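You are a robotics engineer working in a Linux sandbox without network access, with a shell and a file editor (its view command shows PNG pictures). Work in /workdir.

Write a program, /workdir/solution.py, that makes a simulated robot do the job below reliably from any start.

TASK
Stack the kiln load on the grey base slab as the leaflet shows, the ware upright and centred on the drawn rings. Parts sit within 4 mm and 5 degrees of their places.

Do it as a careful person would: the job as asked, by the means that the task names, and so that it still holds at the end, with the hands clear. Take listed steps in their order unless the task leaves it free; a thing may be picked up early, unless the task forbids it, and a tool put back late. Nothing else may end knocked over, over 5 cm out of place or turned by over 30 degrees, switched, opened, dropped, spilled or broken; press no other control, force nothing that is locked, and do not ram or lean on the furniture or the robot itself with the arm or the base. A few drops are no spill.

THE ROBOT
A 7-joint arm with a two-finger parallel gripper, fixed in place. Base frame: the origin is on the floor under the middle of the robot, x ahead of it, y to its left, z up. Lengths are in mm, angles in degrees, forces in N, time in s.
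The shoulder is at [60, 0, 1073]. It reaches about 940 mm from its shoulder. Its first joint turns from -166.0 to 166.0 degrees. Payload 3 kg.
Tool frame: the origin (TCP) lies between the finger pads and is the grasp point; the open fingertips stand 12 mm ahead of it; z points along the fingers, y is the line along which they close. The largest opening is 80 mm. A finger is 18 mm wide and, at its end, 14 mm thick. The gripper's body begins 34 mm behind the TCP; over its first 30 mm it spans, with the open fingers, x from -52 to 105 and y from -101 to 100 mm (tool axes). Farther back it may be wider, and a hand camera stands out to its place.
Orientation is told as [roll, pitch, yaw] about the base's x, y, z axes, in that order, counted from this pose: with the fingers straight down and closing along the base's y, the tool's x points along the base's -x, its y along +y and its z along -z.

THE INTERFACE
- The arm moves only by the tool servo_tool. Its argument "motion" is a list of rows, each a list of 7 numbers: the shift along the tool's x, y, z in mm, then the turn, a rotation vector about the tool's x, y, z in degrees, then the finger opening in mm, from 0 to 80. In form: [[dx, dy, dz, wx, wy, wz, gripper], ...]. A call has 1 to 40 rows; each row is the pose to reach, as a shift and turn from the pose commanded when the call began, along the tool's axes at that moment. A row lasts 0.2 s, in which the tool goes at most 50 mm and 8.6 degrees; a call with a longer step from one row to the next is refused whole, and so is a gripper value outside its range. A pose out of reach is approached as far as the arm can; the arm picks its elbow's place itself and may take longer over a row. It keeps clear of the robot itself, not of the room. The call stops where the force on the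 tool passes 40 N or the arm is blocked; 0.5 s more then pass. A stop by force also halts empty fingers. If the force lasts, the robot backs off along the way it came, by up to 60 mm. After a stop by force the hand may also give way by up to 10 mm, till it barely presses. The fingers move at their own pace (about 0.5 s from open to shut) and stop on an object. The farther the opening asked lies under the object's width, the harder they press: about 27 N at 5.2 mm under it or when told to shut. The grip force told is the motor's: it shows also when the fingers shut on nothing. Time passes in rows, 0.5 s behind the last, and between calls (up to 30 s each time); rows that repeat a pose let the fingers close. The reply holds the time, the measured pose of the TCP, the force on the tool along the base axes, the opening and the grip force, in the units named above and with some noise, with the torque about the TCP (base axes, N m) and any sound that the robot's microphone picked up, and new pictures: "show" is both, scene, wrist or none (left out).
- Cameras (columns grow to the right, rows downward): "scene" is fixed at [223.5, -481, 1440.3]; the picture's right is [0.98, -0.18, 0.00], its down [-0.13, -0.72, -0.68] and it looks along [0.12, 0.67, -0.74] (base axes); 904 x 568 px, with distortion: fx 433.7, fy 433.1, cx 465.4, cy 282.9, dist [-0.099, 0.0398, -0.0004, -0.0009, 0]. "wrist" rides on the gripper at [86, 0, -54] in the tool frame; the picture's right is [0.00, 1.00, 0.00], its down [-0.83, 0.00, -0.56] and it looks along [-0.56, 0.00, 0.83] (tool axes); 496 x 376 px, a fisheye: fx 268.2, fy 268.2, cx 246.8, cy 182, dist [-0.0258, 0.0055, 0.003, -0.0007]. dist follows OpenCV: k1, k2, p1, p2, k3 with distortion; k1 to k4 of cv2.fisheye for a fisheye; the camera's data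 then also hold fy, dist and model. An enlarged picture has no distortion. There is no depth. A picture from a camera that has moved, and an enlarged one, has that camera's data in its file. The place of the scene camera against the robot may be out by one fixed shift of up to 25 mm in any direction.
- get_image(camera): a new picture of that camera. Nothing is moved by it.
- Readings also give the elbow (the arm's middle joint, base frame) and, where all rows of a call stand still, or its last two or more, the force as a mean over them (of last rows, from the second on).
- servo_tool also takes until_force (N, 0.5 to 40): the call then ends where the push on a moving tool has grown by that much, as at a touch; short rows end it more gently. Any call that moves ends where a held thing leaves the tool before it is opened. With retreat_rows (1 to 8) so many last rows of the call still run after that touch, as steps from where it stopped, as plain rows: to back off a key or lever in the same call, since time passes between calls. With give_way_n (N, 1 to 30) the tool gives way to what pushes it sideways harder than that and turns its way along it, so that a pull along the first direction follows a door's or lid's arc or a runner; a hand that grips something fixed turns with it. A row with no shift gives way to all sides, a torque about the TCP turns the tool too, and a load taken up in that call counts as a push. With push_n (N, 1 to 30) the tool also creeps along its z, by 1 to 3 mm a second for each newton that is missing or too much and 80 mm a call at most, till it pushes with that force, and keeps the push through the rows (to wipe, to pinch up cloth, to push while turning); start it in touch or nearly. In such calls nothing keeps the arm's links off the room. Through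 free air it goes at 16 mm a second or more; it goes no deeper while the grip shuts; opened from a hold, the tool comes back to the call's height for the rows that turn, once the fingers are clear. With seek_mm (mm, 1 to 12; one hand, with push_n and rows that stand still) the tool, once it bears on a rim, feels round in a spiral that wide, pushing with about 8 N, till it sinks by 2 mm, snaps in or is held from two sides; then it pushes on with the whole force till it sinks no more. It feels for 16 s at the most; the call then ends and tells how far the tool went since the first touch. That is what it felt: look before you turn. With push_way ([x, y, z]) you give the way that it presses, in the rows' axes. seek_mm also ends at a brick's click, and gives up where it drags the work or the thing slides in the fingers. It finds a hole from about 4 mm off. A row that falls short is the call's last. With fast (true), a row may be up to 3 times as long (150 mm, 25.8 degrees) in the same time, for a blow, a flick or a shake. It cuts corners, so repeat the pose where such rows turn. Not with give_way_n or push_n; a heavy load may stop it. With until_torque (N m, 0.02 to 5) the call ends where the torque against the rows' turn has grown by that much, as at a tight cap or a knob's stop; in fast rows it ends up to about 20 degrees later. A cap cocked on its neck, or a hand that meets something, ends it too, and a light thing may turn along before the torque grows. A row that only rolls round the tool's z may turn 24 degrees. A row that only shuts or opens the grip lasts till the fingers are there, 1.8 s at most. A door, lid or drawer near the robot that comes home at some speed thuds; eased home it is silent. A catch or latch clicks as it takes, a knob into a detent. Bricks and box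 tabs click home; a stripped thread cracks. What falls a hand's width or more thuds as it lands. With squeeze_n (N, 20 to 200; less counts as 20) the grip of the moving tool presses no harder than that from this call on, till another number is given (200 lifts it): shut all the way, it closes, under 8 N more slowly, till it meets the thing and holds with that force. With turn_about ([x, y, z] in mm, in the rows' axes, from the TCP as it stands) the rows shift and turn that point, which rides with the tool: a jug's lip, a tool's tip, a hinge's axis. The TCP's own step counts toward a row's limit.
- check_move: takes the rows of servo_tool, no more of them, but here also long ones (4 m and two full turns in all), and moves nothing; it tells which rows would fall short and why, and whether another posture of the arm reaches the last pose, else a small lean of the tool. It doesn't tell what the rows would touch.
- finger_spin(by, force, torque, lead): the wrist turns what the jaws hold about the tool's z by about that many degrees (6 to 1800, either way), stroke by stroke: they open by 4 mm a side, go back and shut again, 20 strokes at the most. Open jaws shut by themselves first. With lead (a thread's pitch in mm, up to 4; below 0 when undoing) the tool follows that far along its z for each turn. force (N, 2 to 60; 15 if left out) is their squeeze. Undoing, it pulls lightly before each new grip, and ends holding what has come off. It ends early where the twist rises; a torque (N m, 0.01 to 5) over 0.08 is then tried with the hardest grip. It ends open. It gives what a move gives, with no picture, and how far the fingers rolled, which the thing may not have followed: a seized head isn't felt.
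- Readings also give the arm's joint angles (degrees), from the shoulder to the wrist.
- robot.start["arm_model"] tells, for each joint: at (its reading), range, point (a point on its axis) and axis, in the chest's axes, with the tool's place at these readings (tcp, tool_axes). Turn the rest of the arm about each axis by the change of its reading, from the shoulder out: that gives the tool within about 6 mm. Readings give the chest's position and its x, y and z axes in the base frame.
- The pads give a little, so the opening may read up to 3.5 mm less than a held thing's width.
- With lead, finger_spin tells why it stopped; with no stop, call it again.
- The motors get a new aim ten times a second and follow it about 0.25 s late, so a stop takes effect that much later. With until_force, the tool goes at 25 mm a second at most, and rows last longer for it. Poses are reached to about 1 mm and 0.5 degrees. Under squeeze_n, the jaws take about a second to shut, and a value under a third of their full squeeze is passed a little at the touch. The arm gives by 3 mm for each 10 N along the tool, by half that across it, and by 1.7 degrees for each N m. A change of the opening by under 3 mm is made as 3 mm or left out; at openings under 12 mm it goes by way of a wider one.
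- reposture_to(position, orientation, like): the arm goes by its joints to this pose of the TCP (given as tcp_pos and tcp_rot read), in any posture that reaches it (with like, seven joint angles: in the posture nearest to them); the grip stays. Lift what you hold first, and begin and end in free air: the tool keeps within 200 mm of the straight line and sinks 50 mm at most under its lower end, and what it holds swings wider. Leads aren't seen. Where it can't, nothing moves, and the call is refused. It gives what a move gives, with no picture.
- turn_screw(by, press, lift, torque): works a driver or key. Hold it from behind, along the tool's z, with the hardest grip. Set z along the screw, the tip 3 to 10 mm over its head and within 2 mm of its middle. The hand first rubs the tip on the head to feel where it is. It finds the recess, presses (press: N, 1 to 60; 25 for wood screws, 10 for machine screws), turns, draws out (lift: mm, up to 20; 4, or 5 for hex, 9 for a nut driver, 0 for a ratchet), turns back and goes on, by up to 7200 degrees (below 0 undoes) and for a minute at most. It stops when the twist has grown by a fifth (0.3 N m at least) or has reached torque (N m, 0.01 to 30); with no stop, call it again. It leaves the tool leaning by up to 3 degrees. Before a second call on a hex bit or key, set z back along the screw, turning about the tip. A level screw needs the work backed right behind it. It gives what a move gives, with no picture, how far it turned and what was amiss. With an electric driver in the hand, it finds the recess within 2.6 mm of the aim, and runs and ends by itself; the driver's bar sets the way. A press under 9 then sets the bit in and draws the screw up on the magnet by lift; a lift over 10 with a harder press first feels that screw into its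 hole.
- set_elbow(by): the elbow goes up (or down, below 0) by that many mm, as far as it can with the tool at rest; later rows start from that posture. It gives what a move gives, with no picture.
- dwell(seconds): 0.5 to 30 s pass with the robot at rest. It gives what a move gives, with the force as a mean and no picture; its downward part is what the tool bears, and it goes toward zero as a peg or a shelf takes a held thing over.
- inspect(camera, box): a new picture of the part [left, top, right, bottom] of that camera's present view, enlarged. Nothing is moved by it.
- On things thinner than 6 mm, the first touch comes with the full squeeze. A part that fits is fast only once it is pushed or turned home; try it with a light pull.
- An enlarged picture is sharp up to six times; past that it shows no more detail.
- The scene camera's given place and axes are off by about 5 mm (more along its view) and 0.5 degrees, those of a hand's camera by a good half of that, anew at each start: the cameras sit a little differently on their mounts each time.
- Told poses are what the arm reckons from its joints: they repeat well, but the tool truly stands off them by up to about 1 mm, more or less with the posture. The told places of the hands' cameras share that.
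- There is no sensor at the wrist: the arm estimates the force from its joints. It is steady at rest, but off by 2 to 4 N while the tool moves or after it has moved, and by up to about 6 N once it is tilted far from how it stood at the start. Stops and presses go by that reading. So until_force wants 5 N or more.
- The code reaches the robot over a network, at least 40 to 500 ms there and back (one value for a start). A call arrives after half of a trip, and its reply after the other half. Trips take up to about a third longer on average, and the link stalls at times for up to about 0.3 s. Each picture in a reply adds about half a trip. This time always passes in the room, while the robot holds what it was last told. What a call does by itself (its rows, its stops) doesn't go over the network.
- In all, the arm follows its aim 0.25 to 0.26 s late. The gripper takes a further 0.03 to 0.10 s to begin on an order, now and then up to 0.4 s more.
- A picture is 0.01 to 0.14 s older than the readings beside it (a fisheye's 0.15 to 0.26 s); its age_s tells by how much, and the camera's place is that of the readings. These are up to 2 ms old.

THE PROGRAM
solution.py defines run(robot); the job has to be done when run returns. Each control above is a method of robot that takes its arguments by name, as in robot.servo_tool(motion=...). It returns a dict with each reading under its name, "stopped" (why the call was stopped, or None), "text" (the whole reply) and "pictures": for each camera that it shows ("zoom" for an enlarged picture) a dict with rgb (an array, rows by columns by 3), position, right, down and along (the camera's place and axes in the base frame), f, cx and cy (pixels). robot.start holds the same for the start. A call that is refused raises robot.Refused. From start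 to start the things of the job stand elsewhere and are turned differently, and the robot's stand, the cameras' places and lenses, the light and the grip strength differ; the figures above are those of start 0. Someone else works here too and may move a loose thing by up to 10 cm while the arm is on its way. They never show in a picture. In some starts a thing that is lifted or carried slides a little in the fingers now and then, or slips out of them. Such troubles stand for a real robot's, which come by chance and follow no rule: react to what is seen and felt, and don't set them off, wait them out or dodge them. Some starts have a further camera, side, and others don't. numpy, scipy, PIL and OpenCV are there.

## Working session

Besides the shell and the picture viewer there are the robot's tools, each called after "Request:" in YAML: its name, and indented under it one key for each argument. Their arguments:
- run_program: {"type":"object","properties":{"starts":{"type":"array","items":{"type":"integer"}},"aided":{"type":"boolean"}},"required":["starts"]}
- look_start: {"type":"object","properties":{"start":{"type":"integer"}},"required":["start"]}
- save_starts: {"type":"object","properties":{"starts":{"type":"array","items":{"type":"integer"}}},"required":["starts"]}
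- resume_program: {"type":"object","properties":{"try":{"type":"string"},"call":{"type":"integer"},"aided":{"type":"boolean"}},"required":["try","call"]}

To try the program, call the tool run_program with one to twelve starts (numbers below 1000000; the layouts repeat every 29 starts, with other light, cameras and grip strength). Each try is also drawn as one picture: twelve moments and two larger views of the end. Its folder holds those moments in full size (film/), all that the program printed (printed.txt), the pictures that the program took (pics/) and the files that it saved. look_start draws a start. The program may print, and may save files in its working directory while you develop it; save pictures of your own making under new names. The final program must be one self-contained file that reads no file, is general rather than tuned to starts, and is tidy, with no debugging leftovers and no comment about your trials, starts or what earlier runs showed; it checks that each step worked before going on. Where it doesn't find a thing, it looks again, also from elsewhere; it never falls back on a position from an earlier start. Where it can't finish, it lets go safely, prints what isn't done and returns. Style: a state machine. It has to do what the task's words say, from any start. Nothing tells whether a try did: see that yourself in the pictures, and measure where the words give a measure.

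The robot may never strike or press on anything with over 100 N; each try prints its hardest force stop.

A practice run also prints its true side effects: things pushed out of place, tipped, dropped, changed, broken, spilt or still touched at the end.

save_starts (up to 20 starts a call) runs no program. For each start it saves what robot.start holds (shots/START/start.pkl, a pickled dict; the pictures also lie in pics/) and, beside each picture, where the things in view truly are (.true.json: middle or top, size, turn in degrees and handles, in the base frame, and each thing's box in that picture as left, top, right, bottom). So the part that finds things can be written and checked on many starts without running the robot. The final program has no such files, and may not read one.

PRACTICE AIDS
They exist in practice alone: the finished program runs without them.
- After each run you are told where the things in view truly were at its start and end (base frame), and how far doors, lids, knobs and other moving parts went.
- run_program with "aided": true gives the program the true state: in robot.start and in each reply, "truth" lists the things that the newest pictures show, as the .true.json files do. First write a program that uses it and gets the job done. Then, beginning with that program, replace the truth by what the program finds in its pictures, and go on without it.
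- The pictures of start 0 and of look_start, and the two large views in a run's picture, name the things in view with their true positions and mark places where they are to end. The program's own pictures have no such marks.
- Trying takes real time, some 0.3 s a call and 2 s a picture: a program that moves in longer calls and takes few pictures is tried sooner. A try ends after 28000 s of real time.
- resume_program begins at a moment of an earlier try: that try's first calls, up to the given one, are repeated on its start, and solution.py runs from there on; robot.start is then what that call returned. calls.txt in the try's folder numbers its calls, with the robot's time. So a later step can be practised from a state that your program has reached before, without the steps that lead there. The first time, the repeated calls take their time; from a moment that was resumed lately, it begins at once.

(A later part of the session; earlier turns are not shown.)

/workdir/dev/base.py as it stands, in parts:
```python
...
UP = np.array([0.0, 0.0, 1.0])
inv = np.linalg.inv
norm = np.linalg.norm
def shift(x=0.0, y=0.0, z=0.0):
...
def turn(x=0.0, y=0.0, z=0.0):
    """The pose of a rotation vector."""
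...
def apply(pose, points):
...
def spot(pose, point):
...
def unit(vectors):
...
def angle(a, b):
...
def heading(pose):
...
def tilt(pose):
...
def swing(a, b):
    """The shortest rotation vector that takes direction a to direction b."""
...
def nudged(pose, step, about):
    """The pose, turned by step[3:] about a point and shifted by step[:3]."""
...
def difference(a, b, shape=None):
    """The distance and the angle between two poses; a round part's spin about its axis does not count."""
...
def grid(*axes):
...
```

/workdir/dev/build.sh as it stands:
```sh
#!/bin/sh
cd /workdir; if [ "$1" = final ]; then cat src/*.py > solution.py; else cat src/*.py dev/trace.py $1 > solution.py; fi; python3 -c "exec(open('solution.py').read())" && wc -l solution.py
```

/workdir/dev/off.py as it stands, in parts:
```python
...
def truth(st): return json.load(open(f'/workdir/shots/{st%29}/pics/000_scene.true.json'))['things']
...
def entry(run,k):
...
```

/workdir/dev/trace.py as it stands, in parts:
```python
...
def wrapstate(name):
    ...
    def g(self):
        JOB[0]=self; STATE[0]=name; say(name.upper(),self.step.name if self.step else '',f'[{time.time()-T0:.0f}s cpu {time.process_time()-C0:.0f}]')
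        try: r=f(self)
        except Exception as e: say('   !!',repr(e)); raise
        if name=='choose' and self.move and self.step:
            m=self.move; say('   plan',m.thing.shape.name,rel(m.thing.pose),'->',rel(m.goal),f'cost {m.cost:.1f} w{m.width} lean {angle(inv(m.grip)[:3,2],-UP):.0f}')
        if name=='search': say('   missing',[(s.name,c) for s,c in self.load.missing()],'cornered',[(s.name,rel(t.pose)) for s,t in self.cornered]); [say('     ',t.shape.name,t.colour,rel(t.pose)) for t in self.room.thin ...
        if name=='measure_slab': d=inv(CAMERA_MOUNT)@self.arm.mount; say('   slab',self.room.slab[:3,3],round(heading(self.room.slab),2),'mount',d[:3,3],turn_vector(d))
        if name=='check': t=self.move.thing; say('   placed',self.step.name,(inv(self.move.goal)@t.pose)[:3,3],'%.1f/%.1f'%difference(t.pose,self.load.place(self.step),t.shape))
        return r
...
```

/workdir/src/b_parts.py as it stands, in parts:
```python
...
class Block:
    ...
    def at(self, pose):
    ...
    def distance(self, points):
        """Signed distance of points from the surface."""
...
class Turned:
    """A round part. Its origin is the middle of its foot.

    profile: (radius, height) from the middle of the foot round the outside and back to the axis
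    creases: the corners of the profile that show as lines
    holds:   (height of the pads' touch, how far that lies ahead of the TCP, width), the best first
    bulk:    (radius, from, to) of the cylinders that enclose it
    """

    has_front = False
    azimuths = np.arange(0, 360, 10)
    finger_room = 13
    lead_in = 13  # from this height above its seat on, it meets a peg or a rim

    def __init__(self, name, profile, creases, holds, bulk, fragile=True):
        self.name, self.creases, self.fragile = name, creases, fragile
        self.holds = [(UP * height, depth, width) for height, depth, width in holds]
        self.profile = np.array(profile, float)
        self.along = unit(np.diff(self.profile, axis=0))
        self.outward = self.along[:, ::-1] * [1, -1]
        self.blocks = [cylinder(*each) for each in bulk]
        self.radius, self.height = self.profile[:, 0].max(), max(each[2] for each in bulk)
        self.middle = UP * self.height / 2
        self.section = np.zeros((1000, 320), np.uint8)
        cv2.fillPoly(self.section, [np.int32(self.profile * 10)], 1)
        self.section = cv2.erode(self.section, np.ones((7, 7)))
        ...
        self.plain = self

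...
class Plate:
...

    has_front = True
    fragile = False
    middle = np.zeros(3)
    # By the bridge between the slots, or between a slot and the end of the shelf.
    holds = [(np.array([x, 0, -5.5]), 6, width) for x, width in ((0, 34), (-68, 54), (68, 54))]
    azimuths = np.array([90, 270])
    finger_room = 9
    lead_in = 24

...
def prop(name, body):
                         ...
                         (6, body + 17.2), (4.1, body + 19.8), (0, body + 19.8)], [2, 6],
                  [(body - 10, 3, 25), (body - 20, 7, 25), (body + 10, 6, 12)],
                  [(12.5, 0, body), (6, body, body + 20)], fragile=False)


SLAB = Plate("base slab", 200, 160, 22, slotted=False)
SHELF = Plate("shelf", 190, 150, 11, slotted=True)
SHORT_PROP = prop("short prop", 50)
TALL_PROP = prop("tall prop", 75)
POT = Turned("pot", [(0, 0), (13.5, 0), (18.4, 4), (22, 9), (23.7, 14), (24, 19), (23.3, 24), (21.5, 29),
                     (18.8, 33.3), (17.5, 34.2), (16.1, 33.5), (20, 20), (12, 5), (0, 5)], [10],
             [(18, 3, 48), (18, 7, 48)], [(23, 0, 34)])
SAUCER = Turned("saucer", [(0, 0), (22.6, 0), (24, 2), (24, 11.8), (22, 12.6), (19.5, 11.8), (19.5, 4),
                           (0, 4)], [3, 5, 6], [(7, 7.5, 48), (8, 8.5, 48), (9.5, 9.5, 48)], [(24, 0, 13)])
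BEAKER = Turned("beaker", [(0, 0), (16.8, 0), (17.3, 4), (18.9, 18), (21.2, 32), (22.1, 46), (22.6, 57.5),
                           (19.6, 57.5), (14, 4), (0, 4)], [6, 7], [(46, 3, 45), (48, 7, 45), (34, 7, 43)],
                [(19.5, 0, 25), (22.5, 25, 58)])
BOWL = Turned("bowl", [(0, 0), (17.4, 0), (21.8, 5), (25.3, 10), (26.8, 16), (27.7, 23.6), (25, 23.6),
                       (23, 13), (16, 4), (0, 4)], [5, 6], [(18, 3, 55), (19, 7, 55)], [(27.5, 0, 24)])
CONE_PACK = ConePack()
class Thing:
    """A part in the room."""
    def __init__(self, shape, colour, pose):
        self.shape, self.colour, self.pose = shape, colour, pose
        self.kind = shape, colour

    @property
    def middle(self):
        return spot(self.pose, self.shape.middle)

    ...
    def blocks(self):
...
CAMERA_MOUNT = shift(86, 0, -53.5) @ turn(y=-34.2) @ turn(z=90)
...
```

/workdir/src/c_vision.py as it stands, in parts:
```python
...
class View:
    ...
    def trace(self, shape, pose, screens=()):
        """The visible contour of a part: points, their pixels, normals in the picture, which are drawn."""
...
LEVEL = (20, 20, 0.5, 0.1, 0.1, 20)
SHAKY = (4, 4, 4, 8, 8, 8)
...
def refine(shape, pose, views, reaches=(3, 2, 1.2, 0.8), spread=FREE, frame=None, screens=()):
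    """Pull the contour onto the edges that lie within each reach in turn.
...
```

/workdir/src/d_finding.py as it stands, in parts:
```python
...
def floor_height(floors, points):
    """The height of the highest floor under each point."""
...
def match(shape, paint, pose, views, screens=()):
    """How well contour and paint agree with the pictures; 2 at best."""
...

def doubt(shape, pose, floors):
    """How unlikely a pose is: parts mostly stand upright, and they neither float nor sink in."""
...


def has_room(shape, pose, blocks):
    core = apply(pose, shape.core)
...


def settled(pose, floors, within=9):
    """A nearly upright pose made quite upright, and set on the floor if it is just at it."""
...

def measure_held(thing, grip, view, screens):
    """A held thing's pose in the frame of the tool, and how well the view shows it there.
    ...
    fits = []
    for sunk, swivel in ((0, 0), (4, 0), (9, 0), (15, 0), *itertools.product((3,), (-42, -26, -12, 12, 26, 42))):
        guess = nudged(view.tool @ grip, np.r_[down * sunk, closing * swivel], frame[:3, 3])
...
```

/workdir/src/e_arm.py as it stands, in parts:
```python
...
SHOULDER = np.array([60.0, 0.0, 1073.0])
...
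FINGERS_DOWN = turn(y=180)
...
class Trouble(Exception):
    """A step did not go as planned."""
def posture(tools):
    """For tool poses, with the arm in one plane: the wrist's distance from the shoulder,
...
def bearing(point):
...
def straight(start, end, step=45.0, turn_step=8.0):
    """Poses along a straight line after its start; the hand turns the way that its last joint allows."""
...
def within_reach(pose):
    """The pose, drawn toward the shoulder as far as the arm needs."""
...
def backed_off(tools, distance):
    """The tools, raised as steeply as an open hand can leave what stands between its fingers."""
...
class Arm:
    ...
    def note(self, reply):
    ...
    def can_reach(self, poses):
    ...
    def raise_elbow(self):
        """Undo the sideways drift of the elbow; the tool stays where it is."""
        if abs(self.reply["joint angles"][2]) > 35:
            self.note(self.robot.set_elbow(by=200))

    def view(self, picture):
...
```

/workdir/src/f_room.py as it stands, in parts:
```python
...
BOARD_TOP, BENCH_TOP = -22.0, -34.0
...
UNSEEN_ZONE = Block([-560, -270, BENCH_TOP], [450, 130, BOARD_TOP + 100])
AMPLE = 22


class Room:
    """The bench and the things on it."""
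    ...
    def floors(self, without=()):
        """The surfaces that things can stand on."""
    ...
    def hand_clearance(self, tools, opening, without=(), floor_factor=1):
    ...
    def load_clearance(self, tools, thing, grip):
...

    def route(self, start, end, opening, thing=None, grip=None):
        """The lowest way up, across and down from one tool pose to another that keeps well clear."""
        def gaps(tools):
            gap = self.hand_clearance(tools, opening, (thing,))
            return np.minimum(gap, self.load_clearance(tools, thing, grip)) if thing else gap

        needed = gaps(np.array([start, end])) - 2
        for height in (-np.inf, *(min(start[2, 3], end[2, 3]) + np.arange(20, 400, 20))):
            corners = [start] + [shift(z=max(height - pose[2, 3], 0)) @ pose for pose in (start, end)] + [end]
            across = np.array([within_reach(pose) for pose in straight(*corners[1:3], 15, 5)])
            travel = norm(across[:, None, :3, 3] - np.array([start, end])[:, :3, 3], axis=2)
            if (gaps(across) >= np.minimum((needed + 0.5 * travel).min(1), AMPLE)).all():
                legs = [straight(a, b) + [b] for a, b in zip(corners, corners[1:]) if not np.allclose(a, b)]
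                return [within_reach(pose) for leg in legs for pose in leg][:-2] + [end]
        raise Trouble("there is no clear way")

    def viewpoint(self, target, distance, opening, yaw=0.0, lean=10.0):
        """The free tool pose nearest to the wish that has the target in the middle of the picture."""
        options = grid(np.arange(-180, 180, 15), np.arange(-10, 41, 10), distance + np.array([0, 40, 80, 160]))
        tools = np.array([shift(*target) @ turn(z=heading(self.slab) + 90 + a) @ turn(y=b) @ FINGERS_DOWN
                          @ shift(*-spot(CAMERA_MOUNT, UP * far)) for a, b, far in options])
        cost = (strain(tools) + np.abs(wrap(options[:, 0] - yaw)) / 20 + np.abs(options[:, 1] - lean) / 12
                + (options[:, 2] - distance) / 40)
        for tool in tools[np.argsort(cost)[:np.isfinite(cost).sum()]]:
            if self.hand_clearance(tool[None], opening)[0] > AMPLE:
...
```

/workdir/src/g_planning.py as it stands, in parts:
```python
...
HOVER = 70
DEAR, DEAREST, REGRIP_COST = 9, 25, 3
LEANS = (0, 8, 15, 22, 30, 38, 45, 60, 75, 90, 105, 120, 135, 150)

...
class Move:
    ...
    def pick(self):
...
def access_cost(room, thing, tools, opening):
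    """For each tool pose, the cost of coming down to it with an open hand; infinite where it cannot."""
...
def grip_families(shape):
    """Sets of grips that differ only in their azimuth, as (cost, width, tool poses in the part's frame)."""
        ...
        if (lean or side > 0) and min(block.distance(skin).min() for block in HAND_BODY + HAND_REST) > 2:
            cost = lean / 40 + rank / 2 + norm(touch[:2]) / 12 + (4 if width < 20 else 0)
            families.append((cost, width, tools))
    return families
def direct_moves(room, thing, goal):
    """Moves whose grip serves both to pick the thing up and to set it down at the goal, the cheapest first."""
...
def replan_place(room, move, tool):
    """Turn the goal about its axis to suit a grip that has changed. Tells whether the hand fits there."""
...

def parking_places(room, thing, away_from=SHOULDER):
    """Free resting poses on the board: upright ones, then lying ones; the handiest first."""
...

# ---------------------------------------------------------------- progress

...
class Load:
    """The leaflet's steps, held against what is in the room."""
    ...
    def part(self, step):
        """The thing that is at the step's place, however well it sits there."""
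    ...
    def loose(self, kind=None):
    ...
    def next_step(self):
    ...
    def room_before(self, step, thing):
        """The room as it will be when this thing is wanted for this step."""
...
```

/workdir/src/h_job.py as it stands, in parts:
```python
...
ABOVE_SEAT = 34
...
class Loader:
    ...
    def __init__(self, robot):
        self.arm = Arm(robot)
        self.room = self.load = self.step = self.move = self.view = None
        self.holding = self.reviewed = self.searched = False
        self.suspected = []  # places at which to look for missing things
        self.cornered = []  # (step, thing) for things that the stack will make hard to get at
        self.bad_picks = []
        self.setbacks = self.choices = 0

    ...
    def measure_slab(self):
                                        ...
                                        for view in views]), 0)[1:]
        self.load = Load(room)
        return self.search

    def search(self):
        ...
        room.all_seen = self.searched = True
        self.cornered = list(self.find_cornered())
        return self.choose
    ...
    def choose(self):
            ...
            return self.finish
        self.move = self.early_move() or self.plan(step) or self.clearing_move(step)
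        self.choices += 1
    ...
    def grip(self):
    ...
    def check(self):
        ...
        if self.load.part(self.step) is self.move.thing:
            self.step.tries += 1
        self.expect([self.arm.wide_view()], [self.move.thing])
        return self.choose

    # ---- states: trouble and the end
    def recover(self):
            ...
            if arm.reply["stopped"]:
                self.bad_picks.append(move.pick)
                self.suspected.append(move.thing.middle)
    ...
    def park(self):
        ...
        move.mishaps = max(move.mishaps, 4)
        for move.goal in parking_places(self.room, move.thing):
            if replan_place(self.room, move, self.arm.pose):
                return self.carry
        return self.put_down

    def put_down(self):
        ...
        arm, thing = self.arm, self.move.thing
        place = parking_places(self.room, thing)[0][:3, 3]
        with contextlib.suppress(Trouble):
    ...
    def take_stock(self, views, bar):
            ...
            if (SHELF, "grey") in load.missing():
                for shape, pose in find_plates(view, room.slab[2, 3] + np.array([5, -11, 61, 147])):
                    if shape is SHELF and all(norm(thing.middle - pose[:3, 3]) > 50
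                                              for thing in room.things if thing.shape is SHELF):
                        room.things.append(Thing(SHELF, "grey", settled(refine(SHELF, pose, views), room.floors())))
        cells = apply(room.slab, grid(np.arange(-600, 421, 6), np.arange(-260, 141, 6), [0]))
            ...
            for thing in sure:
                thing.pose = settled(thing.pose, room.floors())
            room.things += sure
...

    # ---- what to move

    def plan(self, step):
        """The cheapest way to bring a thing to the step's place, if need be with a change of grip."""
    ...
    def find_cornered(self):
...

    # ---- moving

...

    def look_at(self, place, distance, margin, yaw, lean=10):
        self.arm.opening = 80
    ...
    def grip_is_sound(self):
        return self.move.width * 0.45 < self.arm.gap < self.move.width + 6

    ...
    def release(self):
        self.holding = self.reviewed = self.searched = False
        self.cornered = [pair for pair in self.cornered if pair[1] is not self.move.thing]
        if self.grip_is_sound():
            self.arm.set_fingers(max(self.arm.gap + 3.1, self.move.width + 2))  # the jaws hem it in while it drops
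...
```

```bash
cd /workdir; cp -r src /tmp/src_020; python3 - <<'EOF'
def sub(f,a,b,n=1):
    s=open(f).read(); assert s.count(a)>=1,(f,a); open(f,'w').write(s.replace(a,b,n))
def between(f,a,b,new):
    s=open(f).read(); i=s.index(a); j=s.index(b,i); open(f,'w').write(s[:i]+new+s[j:])
# parts
sub('src/b_parts.py','''    bulk:    (radius, from, to) of the cylinders that enclose it
''','''    bulk:    (radius, from, to) of the cylinders that enclose it
    lying:   the tilt at which it rests on its side, where that is well defined
''')
sub('src/b_parts.py','''bulk, fragile=True):
        self.name, self.creases, self.fragile = name, creases, fragile
''','''bulk, lying=None, fragile=True):
        self.name, self.creases, self.fragile = name, creases, fragile
        self.resting_tilts = (0, lying, 180) if lying else (0, 180)
''')
sub('src/b_parts.py','''    fragile = False
    middle''','''    fragile = False
    resting_tilts = (0,)
    middle''')
sub('src/b_parts.py','''    # By the bridge between the slots, or between a slot and the end of the shelf.
    holds = [(np.array([x, 0, -5.5]), 6, width) for x, width in ((0, 34), (-68, 54), (68, 54))]''',
'''    # By the bridge between the slots, or between a slot and the end of the shelf.
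    holds = [(np.array([x, 0, -5.5]), depth, width)
             for x, width in ((0, 34), (-68, 54), (68, 54)) for depth in (6, 8.5)]''')
sub('src/b_parts.py',"(6, body, body + 20)], fragile=False)","(6, body, body + 20)], lying=90, fragile=False)")
sub('src/b_parts.py',"(22.5, 25, 58)])","(22.5, 25, 58)], lying=84)")
sub('src/b_parts.py','''        self.kind = shape, colour

    @property
    def middle''','''        self.kind = shape, colour
        self.detours = 0

    @property
    def middle''')
# finding
between('src/d_finding.py','def settled(','def measure_held(','''def resting_tilt(shape, pose):
    return min(shape.resting_tilts, key=lambda rest: abs(rest - tilt(pose)))


def settled(shape, pose, floors, within=9):
    """A pose close to one of rest, made just that, and set on the floor if it is just at it."""
    rest, axis = np.radians(resting_tilt(shape, pose)), pose[:3, 2]
    way = swing(axis, UP * np.cos(rest) + unit(axis * [1, 1, 0]) * np.sin(rest))
    if norm(way) > within:
        return pose
    pose = nudged(pose, np.r_[0, 0, 0, way], spot(pose, shape.middle))
    gap = floor_gap(shape, pose, floors)
    return shift(z=-gap) @ pose if abs(gap) < 2.5 else pose


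def measure(thing, views, earlier_views, screens, floors):
    """A known thing's pose by new views, and how well they show it there."""
    shape, fits = thing.shape, []
    at_rest = abs(tilt(thing.pose) - resting_tilt(shape, thing.pose)) < 0.1
    for reaches, spread, handicap in (((3, 2, 1.2, 0.8), LEVEL if at_rest else SHAKY, 0),
                                      ((6, 4, 2.5, 1.2, 0.8), SHAKY, 0.12)):
        pose = refine(shape, thing.pose, [*views, *earlier_views], reaches, spread, screens=screens)
        fits.append((match(shape, thing.colour, pose, views, screens) - handicap, settled(shape, pose, floors, 3.5)))
    return max(fits, key=lambda fit: fit[0])


''')
between('src/d_finding.py','def doubt(','def has_room(','''def floor_gap(shape, pose, floors):
    hull = apply(pose, shape.skin)
    return (hull[:, 2] - floor_height(floors, hull)).min()


def doubt(shape, pose, floors):
    """How unlikely a pose is: parts mostly stand upright, and they neither float nor sink in."""
    return tilt(pose) / 900 + max(abs(floor_gap(shape, pose, floors)) - 3, 0) / 30


''')
sub('src/d_finding.py','(-42, -26, -12, 12, 26, 42)','(-42, -26, -14, -6, 6, 14, 26, 42)')
sub('src/h_job.py','settled(refine(SHELF, pose, views), room.floors())','settled(SHELF, refine(SHELF, pose, views), room.floors(), 3)')
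sub('src/h_job.py','settled(thing.pose, room.floors())','settled(thing.shape, thing.pose, room.floors())')
sub('src/h_job.py','np.array([5, -11, 61, 147])','np.array([5, -3, -11, 61, 147])')
# route
between('src/f_room.py','    def route(','    def viewpoint(','''    def route(self, start, end, opening, thing=None, grip=None):
        """A way between two tool poses that keeps well clear. A held thing is carried no higher than need be."""
        def gaps(tools):
            gap = self.hand_clearance(tools, opening, (thing,))
            return np.minimum(gap, self.load_clearance(tools, thing, grip)) if thing else gap

        ends = np.array([start, end])
        needed = gaps(ends) - 2
        tools = np.array([start, *straight(start, end, 16, 4.2)])
        blocked = np.arange(1, len(tools) - 1)
        while len(blocked):
            if tools[:, 2, 3].max() > ends[:, 2, 3].max() + 400:
                raise Trouble("there is no clear way")
            tools[blocked] = [within_reach(tool) for tool in tools[blocked]]
            travel = norm(tools[blocked, None, :3, 3] - ends[:, :3, 3], axis=2)
            blocked = blocked[gaps(tools[blocked]) < np.minimum((needed + 0.5 * travel).min(1), AMPLE)]
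            tools[blocked, 2, 3] += 10
        heights = np.minimum(np.maximum.accumulate(tools[:, 2, 3]), np.maximum.accumulate(tools[::-1, 2, 3])[::-1])
        apart = norm(tools[:, None, :2, 3] - tools[:, :2, 3], axis=2)
        tools[:, 2, 3] = (heights - (RAMP if thing else 0) * np.maximum(apart - 20, 0)).max(1)
        poses = [within_reach(tool) for tool in (*tools[:-1:2], tools[-1])]
        return [pose for pose in poses if min(max(difference(pose, each)) for each in ends) > 1] + [end]

''')
sub('src/f_room.py','AMPLE = 22','AMPLE = 22\nRAMP = 2  # rise over run')
# planning
sub('src/g_planning.py','LEANS = (0, 8, 15, 22, 30, 38, 45, 60, 75, 90, 105, 120, 135, 150)','LEANS = (0, 8, 15, 22, 30, 38, 45, 53, 60, 68, 75, 90, 105, 120, 135, 150)')
sub('src/g_planning.py','''            cost = lean / 40 + rank / 2 + norm(touch[:2]) / 12 + (4 if width < 20 else 0)
''','''            eye = spot(tools[0] @ CAMERA_MOUNT, np.zeros(3))
            poor_view = np.clip((angle(eye - touch, UP) - 68) / 10, 0, 2) * (1 if shape.fragile else 2 * shape.has_front)
            cost = lean / 40 + rank / 2 + norm(touch[:2]) / 15 + (4 if width < 20 else 0) + poor_view
''')
between('src/g_planning.py','def parking_places(','# ---------------------------------------------------------------- progress','''def parking_spots(room, thing, away_from=SHOULDER):
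    """A few free spots on the board, well apart, the roomiest and handiest first."""
    spots = apply(room.slab, grid(np.arange(-380, 381, 20), np.arange(-165, -104, 20), [BOARD_TOP]))
    others = np.vstack([apply(room.slab, SLAB.skin)]
                       + [apply(each.pose, each.shape.skin) for each in room.things if each is not thing])
    space = np.minimum(norm(spots[:, None, :2] - others[:, :2], axis=2).min(1), norm(spots - away_from, axis=1) / 2.5)
    merit = (np.minimum(space, 60) * 3 + np.minimum(space, 110) - norm(spots - thing.middle, axis=1) / 25
             - np.abs(norm(spots[:, :2] - SHOULDER[:2], axis=1) - 500) / 6)
    chosen = []
    for each in spots[np.argsort(-merit)]:
        if len(chosen) < 5 and all(norm(each - other) > 55 for other in chosen):
            chosen.append(each)
    return chosen


def standing_at(room, shape, point):
    return [shift(*point) @ turn(z=heading(room.slab) + a) for a in ((0, 90, 180, 270) if shape.has_front else (0,))]


def lying_at(room, shape, point):
    poses = [turn(z=heading(room.slab) + a) @ turn(y=sorted({*shape.resting_tilts, 90})[1]) @ shift(*-shape.middle)
             for a in (90, -90, 45, 135, 0, 180, -45, -135)]
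    return [shift(*point - UP * apply(pose, shape.skin)[:, 2].min()) @ pose for pose in poses]


def is_free(room, thing, pose):
    hull = apply(pose, thing.shape.skin)
    others = [block for other in room.things if other is not thing for block in other.blocks]
    return min(block.distance(hull).min() for block in others + [SLAB.blocks[0].at(room.slab)]) > 8


def onward_cost(room, thing, start, goals):
    """The cost of taking the thing to one of the goals, supposing that it is at the start."""
    true_pose, thing.pose = thing.pose, start
    costs = [move.cost for goal in goals for move in itertools.islice(direct_moves(room, thing, goal), 1)]
    thing.pose = true_pose
    return min(costs, default=np.inf)


def detours(room, thing, goal, later):
    """Moves to places from which the thing can go on to its goal, in the later room; the cheapest first.

    A fallen thing may have to be laid down the right way round before it can be stood up."""
    moves = []
    for point in parking_spots(room, thing):
        standing = standing_at(room, thing.shape, point)
        for place in standing + (lying_at(room, thing.shape, point) if tilt(thing.pose) > 60 else []):
            if max(difference(place, thing.pose, thing.shape)) < 20 or not is_free(room, thing, place):
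                continue
            there = list(itertools.islice(direct_moves(room, thing, place), 3))
            if there:
                onward = onward_cost(later, thing, place, [goal])
                if tilt(place) > 60:
                    onward = min(onward, onward_cost(room, thing, place, standing) + 2 * REGRIP_COST)
                for move in there:
                    move.cost += onward + REGRIP_COST * (1 + thing.detours)
                moves += [move for move in there if np.isfinite(move.cost)]
        if any(move.cost < DEAR + REGRIP_COST for move in moves):
            break
    return sorted(moves, key=lambda move: move.cost)


''')
s=open('src/h_job.py').read()
i=s.index('    # ---- what to move'); j=s.index('    # ---- moving')
s=s[:i]+s[j:]
open('src/h_job.py','w').write(s)
open('src/g_planning.py','a').write('''

class Planner:
    """Chooses the next move."""

    def __init__(self, load, can_reach):
        self.load, self.room, self.can_reach = load, load.room, can_reach
        self.cornered = []  # (step, thing) for things that the stack will make hard to get at
        self.bad_picks = []

    def look_ahead(self):
        load, self.cornered = self.load, []
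        for thing in load.loose():
            step = [step for step in load.steps if step.kind == thing.kind][-1]
            if thing.shape is not SHELF and norm(thing.middle - self.room.slab[:3, 3]) < 300:
                if onward_cost(load.room_before(step, thing), thing, thing.pose, [load.place(step)]) > DEAR:
                    self.cornered.append((step, thing))

    def next_move(self, step):
        return self.early_move() or self.step_move(step) or self.clearing_move(step)

    def early_move(self):
        """A move that takes a cornered thing to a better place while that is still easy."""
        for step, thing in self.cornered:
            if thing in self.load.loose() and not thing.detours:
                later = self.load.room_before(step, thing)
                move = self.first_possible(detours(self.room, thing, self.load.place(step), later))
                if move and move.cost < DEAR + REGRIP_COST:
                    return move
        return None

    def step_move(self, step):
        """The cheapest way to bring a thing to the step's place, if need be with a change of grip."""
        room, goal = self.room, self.load.goal(step)
        things = self.load.loose(step.kind)
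        on_stack = [thing for thing in things if norm(thing.middle[:2] - goal[:2, 3]) < 45]
        things = list(filter(None, [self.load.part(step)])) or on_stack or things
        moves = [self.first_possible(heapq.merge(*(direct_moves(room, thing, goal) for thing in things),
                                                 key=lambda move: move.cost))]
        if moves[0] is None or moves[0].cost > DEAR:
            moves += [self.first_possible(detours(room, thing, goal, room)) for thing in things]
        return min(filter(None, moves), key=lambda move: move.cost, default=None)

    def clearing_move(self, step):
        """A move that takes away a loose thing that bars the step."""
        room, goal = self.room, self.load.goal(step)
        for thing, other in itertools.product(self.load.loose(step.kind), self.load.loose()):
            near = min(norm(other.middle - place) for place in (thing.middle, goal[:3, 3])) < 170
            if near and other is not thing and other.shape is not SHELF:
                cleared = Room(room.slab, [each for each in room.things if each is not other], True)
                if any(direct_moves(cleared, thing, goal)) or detours(cleared, thing, goal, cleared):
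                    move = self.first_possible(move for point in parking_spots(room, other, thing.middle)
                                               for place in standing_at(room, other.shape, point)
                                               for move in direct_moves(room, other, place))
                    if move:
                        return move
        return None

    def first_possible(self, moves):
        for move in moves:
            untried = all(np.greater(difference(move.pick, pick), (8, 25)).any() for pick in self.bad_picks)
            ends = [backed_off(move.pick, HOVER), move.pick, backed_off(move.place, HOVER), move.place]
            if untried and self.can_reach(ends):
                return move
        return None
''')
H='src/h_job.py'
sub(H,'self.room = self.load = self.step','self.room = self.load = self.planner = self.step')
sub(H,'''        self.cornered = []  # (step, thing) for things that the stack will make hard to get at
        self.bad_picks = []
''','')
sub(H,'''        self.load = Load(room)
''','''        self.load = Load(room)
        self.planner = Planner(self.load, arm.can_reach)
''')
sub(H,'self.cornered = list(self.find_cornered())','self.planner.look_ahead()')
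sub(H,'self.move = self.early_move() or self.plan(step) or self.clearing_move(step)','self.unwind()\n        self.move = self.planner.next_move(step)')
sub(H,'self.bad_picks.append','self.planner.bad_picks.append')
sub(H,'''        self.cornered = [pair for pair in self.cornered if pair[1] is not self.move.thing]
''','')
sub(H,'''            self.step.tries += 1
''','''            self.step.tries += 1
        else:
            self.move.thing.detours += 1
''')
sub(H,'''        for move.goal in parking_places(self.room, move.thing):
            if replan_place(self.room, move, self.arm.pose):
                return self.carry
''','''        for places in (standing_at, lying_at) if move.thing.shape is not SHELF else (standing_at,):
            for point in parking_spots(self.room, move.thing):
                for move.goal in places(self.room, move.thing.shape, point):
                    if is_free(self.room, move.thing, move.goal) and replan_place(self.room, move, self.arm.pose):
                        return self.carry
''')
sub(H,'place = parking_places(self.room, thing)[0][:3, 3]','place = parking_spots(self.room, thing)[0]')
sub(H,'return self.move.width * 0.45 < self.arm.gap < self.move.width + 6','return self.move.width * 0.45 < self.arm.gap < self.move.width + 6 and self.arm.reply["finger_force"] > 5')
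sub(H,'''    def look_at(self''','''    def unwind(self):
        """Bring the arm back to its usual posture if its elbow has swung round."""
        arm = self.arm
        if abs(arm.reply["joint angles"][2]) > 80:
            side = np.clip(bearing(arm.pose[:3, 3]), -30, 90)
            self.travel(shift(*SHOULDER) @ turn(z=side) @ shift(440, 0, 60) @ FINGERS_DOWN)
            with contextlib.suppress(arm.robot.Refused):
                arm.reposture(like=[side, -20, 0, 130, 0, 70, 0])

    def look_at(self''')
sub('src/e_arm.py','''        if abs(self.reply["joint angles"][2]) > 35:
            self.note(self.robot.set_elbow(by=200))
''','''        if 35 < abs(self.reply["joint angles"][2]) < 90:
            self.note(self.robot.set_elbow(by=200))

    def reposture(self, like):
        self.note(self.robot.reposture_to(position=self.reply["tcp_pos"], orientation=self.reply["tcp_rot"],
                                          like=[float(joint) for joint in like]))
''')
sub('src/g_planning.py','''    return [shift(*point) @ turn(z=heading(room.slab) + a) for a in ((0, 90, 180, 270) if shape.has_front else (0,))]
''','''    return [shift(*point - UP * shape.skin[:, 2].min()) @ turn(z=heading(room.slab) + a)
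            for a in ((0, 90, 180, 270) if shape.has_front else (0,))]
''')
sub('dev/trace.py','for s,t in self.cornered]','for s,t in self.planner.cornered]')
EOF
cat > dev/plan.py <<'EOF'
exec(open('/workdir/dev/off.py').read())
SH={'short kiln prop':SHORT_PROP,'tall kiln prop':TALL_PROP,'unfired pinch pot':POT,'drip saucer':SAUCER,'unfired beaker':BEAKER,'cone pack':CONE_PACK,'unfired salt dish':BOWL,'slotted kiln shelf':SHELF}
LYING={6:-180,0:180,16:0,22:-131}
def world(st):
    tr=truth(st); sh=[t for t in tr if 'shelf' in t['name']]
    slab=shift(*np.mean([t['centre'] for t in sh],0)[:2],764)@turn(z=sh[0]['yaw'])@shift(y=-30)
    room=Room(slab); room.all_seen=True
    cols={SHORT_PROP:['buff']*3,TALL_PROP:['buff']*3,POT:['blue','green','yellow'],SAUCER:['terracotta']*2,BEAKER:['green','blue'],CONE_PACK:['clay'],BOWL:['yellow'],SHELF:['grey']*2}
    for t in tr:
        s=SH.get(t['name'])
        if s is None: continue
        c=np.array(t['centre'])
        if s is SHELF: p=shift(*c[:2],769)@turn(z=t['yaw'])
        else:
            az=heading(slab)+(LYING[st] if t['tilt']>80 else -90)
            p=shift(*c)@turn(z=az)@turn(y=t['tilt'])@turn(z=t['yaw']-az)@shift(*-s.middle)
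            p=settled(s,p,room.floors(),3); p[2,3]-=floor_gap(s,p,room.floors())
        room.things.append(Thing(s,cols[s].pop(0),p))
    return room
def desc(room,m):
    tool=inv(m.grip); r=lambda p:(inv(room.slab)@p)
    return f"{m.thing.shape.name} {r(m.thing.pose)[:3,3].round()} t{tilt(m.thing.pose):.0f} -> {r(m.goal)[:3,3].round()} z{r(m.goal)[:3,2].round(1)} c{m.cost:.1f} w{m.width:.0f} lean{angle(tool[:3,2],-UP):.0f} slope{angle(m.pick[:3,2],-UP):.0f}/{angle(m.place[:3,2],-UP):.0f}"
def play(room,o,until=None,hook=None,thr=8):
    load=Load(room); load.steps=[s for s in load.steps if s.shape is not BOWL or any(t.shape is BOWL for t in room.things)]
    pl=Planner(load,lambda e:True); pl.look_ahead()
    for n in range(40):
        step=load.next_step()
        if step is None or until and until(load): return True
        t0=time.time(); m=pl.next_move(step)
        if m is None: o.append(f'NO WAY {step.name}'); return False
        try: room.route(within_reach(shift(z=25)@m.pick),backed_off(m.place,ABOVE_SEAT),m.opening,m.thing,m.grip)
        except Trouble as e: o.append('NO ROUTE')
        d=desc(room,m)+f' {time.time()-t0:.0f}s'
        m.thing.pose=m.goal
        if load.part(step) is not m.thing: m.thing.detours+=1; o.append('* '+d)
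        elif m.cost>thr: o.append('  '+d)
    o.append('LOOP'); return False
if __name__=='__main__':
  for st in map(int,sys.argv[1:]):
    o=[]; t0=time.time(); play(world(st),o)
    print(st,f'{time.time()-t0:.0f}s','\n    '.join(o),flush=True)
EOF
dev/build.sh; (OMP_NUM_THREADS=1 python3 dev/plan.py 6 16 > /tmp/a.txt 2>&1 &  OMP_NUM_THREADS=1 python3 dev/plan.py 22 0 26 >/tmp/b.txt 2>&1; wait); cat /tmp/a.txt /tmp/b.txt
```

```text
1807 solution.py
6 25s * cone pack [138. -14. -22.] t0 -> [  60. -165.  -22.] z[0. 0. 1.] c5.7 w42 lean0 slope0/0 4s
    NO WAY right short prop
16 54s * cone pack [200. -91. -22.] t0 -> [ -80. -165.  -22.] z[-0.  0.  1.] c4.6 w42 lean0 slope0/0 4s
      short prop [-497. -122.  -22.] t90 -> [ 75. -56.   0.] z[-0.  0.  1.] c11.8 w25 lean68 slope22/68 41s
22 46s * short prop [-178. -237.  -22.] t90 -> [ 380. -125.  -22.] z[ 0. -0.  1.] c12.8 w25 lean90 slope4/90 38s
0 44s * short prop [-428.  -79.  -22.] t90 -> [-355.  -80.  -10.] z[-0.7 -0.7  0. ] c15.1 w25 lean90 slope1/0 35s
      short prop [-355.  -80.  -10.] t90 -> [ 75. -56.   0.] z[0. 0. 1.] c8.5 w25 lean45 slope45/45 1s
26 14s * cone pack [ 272. -211.  -23.] t34 -> [ 100. -165.  -22.] z[ 0. -0.  1.] c8.1 w42 lean38 slope7/38 4s
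      shelf [-315.   30.    5.] t0 -> [  0.   0. 147.] z[-0. -0.  1.] c10.5 w54 lean22 slope22/22 3s
```

```bash
cd /workdir; cat > /tmp/t.py <<'EOF'
__name__='x'; exec(open('/workdir/dev/plan.py').read())
g=pickle.load(open('/workdir/dev/gt.pkl','rb'))
for st in (29,35,45,51):
    room=world(st%29)
    for n,p,s in g[st]:
        if n=='short prop' and tilt(p)>60: q=inv(room.slab)@p; print(st%29,spot(q,UP*35).round(),np.degrees(np.arctan2(q[1,2],q[0,2])).round(), [spot(inv(room.slab),t.middle).round() for t in room.things if tilt(t.pose)>60], spot(inv(room.slab),SHOULDER).round())
for run,k in (('020_start16',24),('020_start22',22)):
    e,v,room=entry(run,k)
    for t in room.things:
        if tilt(t.pose)>60: q=inv(room.slab)@t.pose; print(run,spot(q,UP*35).round(),np.degrees(np.arctan2(q[1,2],q[0,2])).round())
room=world(6)
for t in room.things: print(t.shape.name,spot(inv(room.slab),t.middle).round())
EOF
python3 /tmp/t.py
```

```text
0 [-461.  -80.  -17.] 179.0 [array([-463.,  -79.,  -22.])] [ 180. -510.  309.]
6 [-469. -161.  -21.] 176.0 [array([-469., -161.,  -22.])] [ 230. -660.  309.]
16 [-461. -123.  -21.] -177.0 [array([-462., -122.,  -22.])] [ 222. -578.  309.]
22 [-201. -264.  -21.] -88.0 [array([-201., -263.,  -22.])] [ 173. -678.  309.]
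020_start16 [-269. -139.   -9.] -90.0
020_start22 [ 300. -140.  -12.] -0.0
short prop [-469. -161.  -22.]
short prop [ -40. -132.   13.]
short prop [-121. -119.   13.]
shelf [-315.   30.    5.]
tall prop [ 366. -155.   26.]
tall prop [144. -74.  26.]
tall prop [ 277. -109.   26.]
shelf [315.  30.   5.]
pot [-288.  -92.   -5.]
pot [-285. -175.   -5.]
pot [-214. -179.   -5.]
saucer [-194.   66.  -16.]
beaker [ 145. -172.    7.]
saucer [ -24. -215.  -17.]
beaker [150. 101.   7.]
cone pack [138. -14.   3.]
```

```bash
cd /workdir; sed -i 's/^LYING=.*/LYING={6:176,0:179,16:-177,22:-88}/' dev/plan.py; python3 - <<'EOF'
def sub(f,a,b,n=1):
    s=open(f).read(); assert s.count(a)>=1,(f,a); open(f,'w').write(s.replace(a,b,n))
sub('src/b_parts.py','(body + 10, 6, 12)],','(12, 7, 25), (body + 10, 6, 12)],')
EOF
cat > /tmp/t.py <<'EOF'
__name__='x'; exec(open('/workdir/dev/plan.py').read())
room=world(6); th=[t for t in room.things if tilt(t.pose)>60][0]
for cost,width,tools in grip_families(SHORT_PROP):
    T=th.pose@tools; st,roll,bend,tw=posture(T); 
    for k in np.where((st<722)&(abs(T[:,2,1])<0.4)&(T[:,2,2]<-0.3))[0]:
        g=room.hand_clearance(T[k:k+1],width+13,(th,),4)[0]
        if g>0: print(width,tools[k][2,3].round(),'lean',angle(tools[k][:3,2],-UP).round(),'ytilt',T[k,2,1].round(2),'st %.0f roll %.0f bend %.0f twist %.0f gap %.1f'%(st[k],roll[k],bend[k],tw[k],g),access_cost(room,th,T[k:k+1],width+13).round(1))
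EOF
python3 /tmp/t.py
```

```text
25 27.0 lean 120.0 ytilt -0.02 st 709 roll 22 bend 32 twist -224 gap 12.4 [inf]
25 10.0 lean 105.0 ytilt 0.16 st 708 roll 1 bend 39 twist -214 gap 1.1 [inf]
25 10.0 lean 105.0 ytilt -0.16 st 708 roll 1 bend 39 twist -34 gap 1.1 [inf]
25 9.0 lean 120.0 ytilt -0.02 st 695 roll 22 bend 27 twist 135 gap 12.4 [inf]
```

```bash
cd /workdir; ls; wc -l src/*.py; cat dev/build.sh; ls runs | tail -20
```

```text
dev
pics
runs
shots
solution.py
src
start0
  105 src/a_geometry.py
  263 src/b_parts.py
   37 src/b_steps.py
  252 src/c_vision.py
  165 src/d_finding.py
  169 src/e_arm.py
   96 src/f_room.py
  297 src/g_planning.py
  347 src/h_job.py
 1731 total
#!/bin/sh
cd /workdir; if [ "$1" = final ]; then cat src/*.py > solution.py; else cat src/*.py dev/trace.py $1 > solution.py; fi; python3 -c "exec(open('solution.py').read())" && wc -l solution.py
010_start5
011_start5
012_start5
013_start5
014_start5
015_start5
016_start5
017_start5
018_start5
019_start0
019_start1
019_start5
020_start12
020_start14
020_start16
020_start19
020_start21
020_start22
020_start26
020_start4
```

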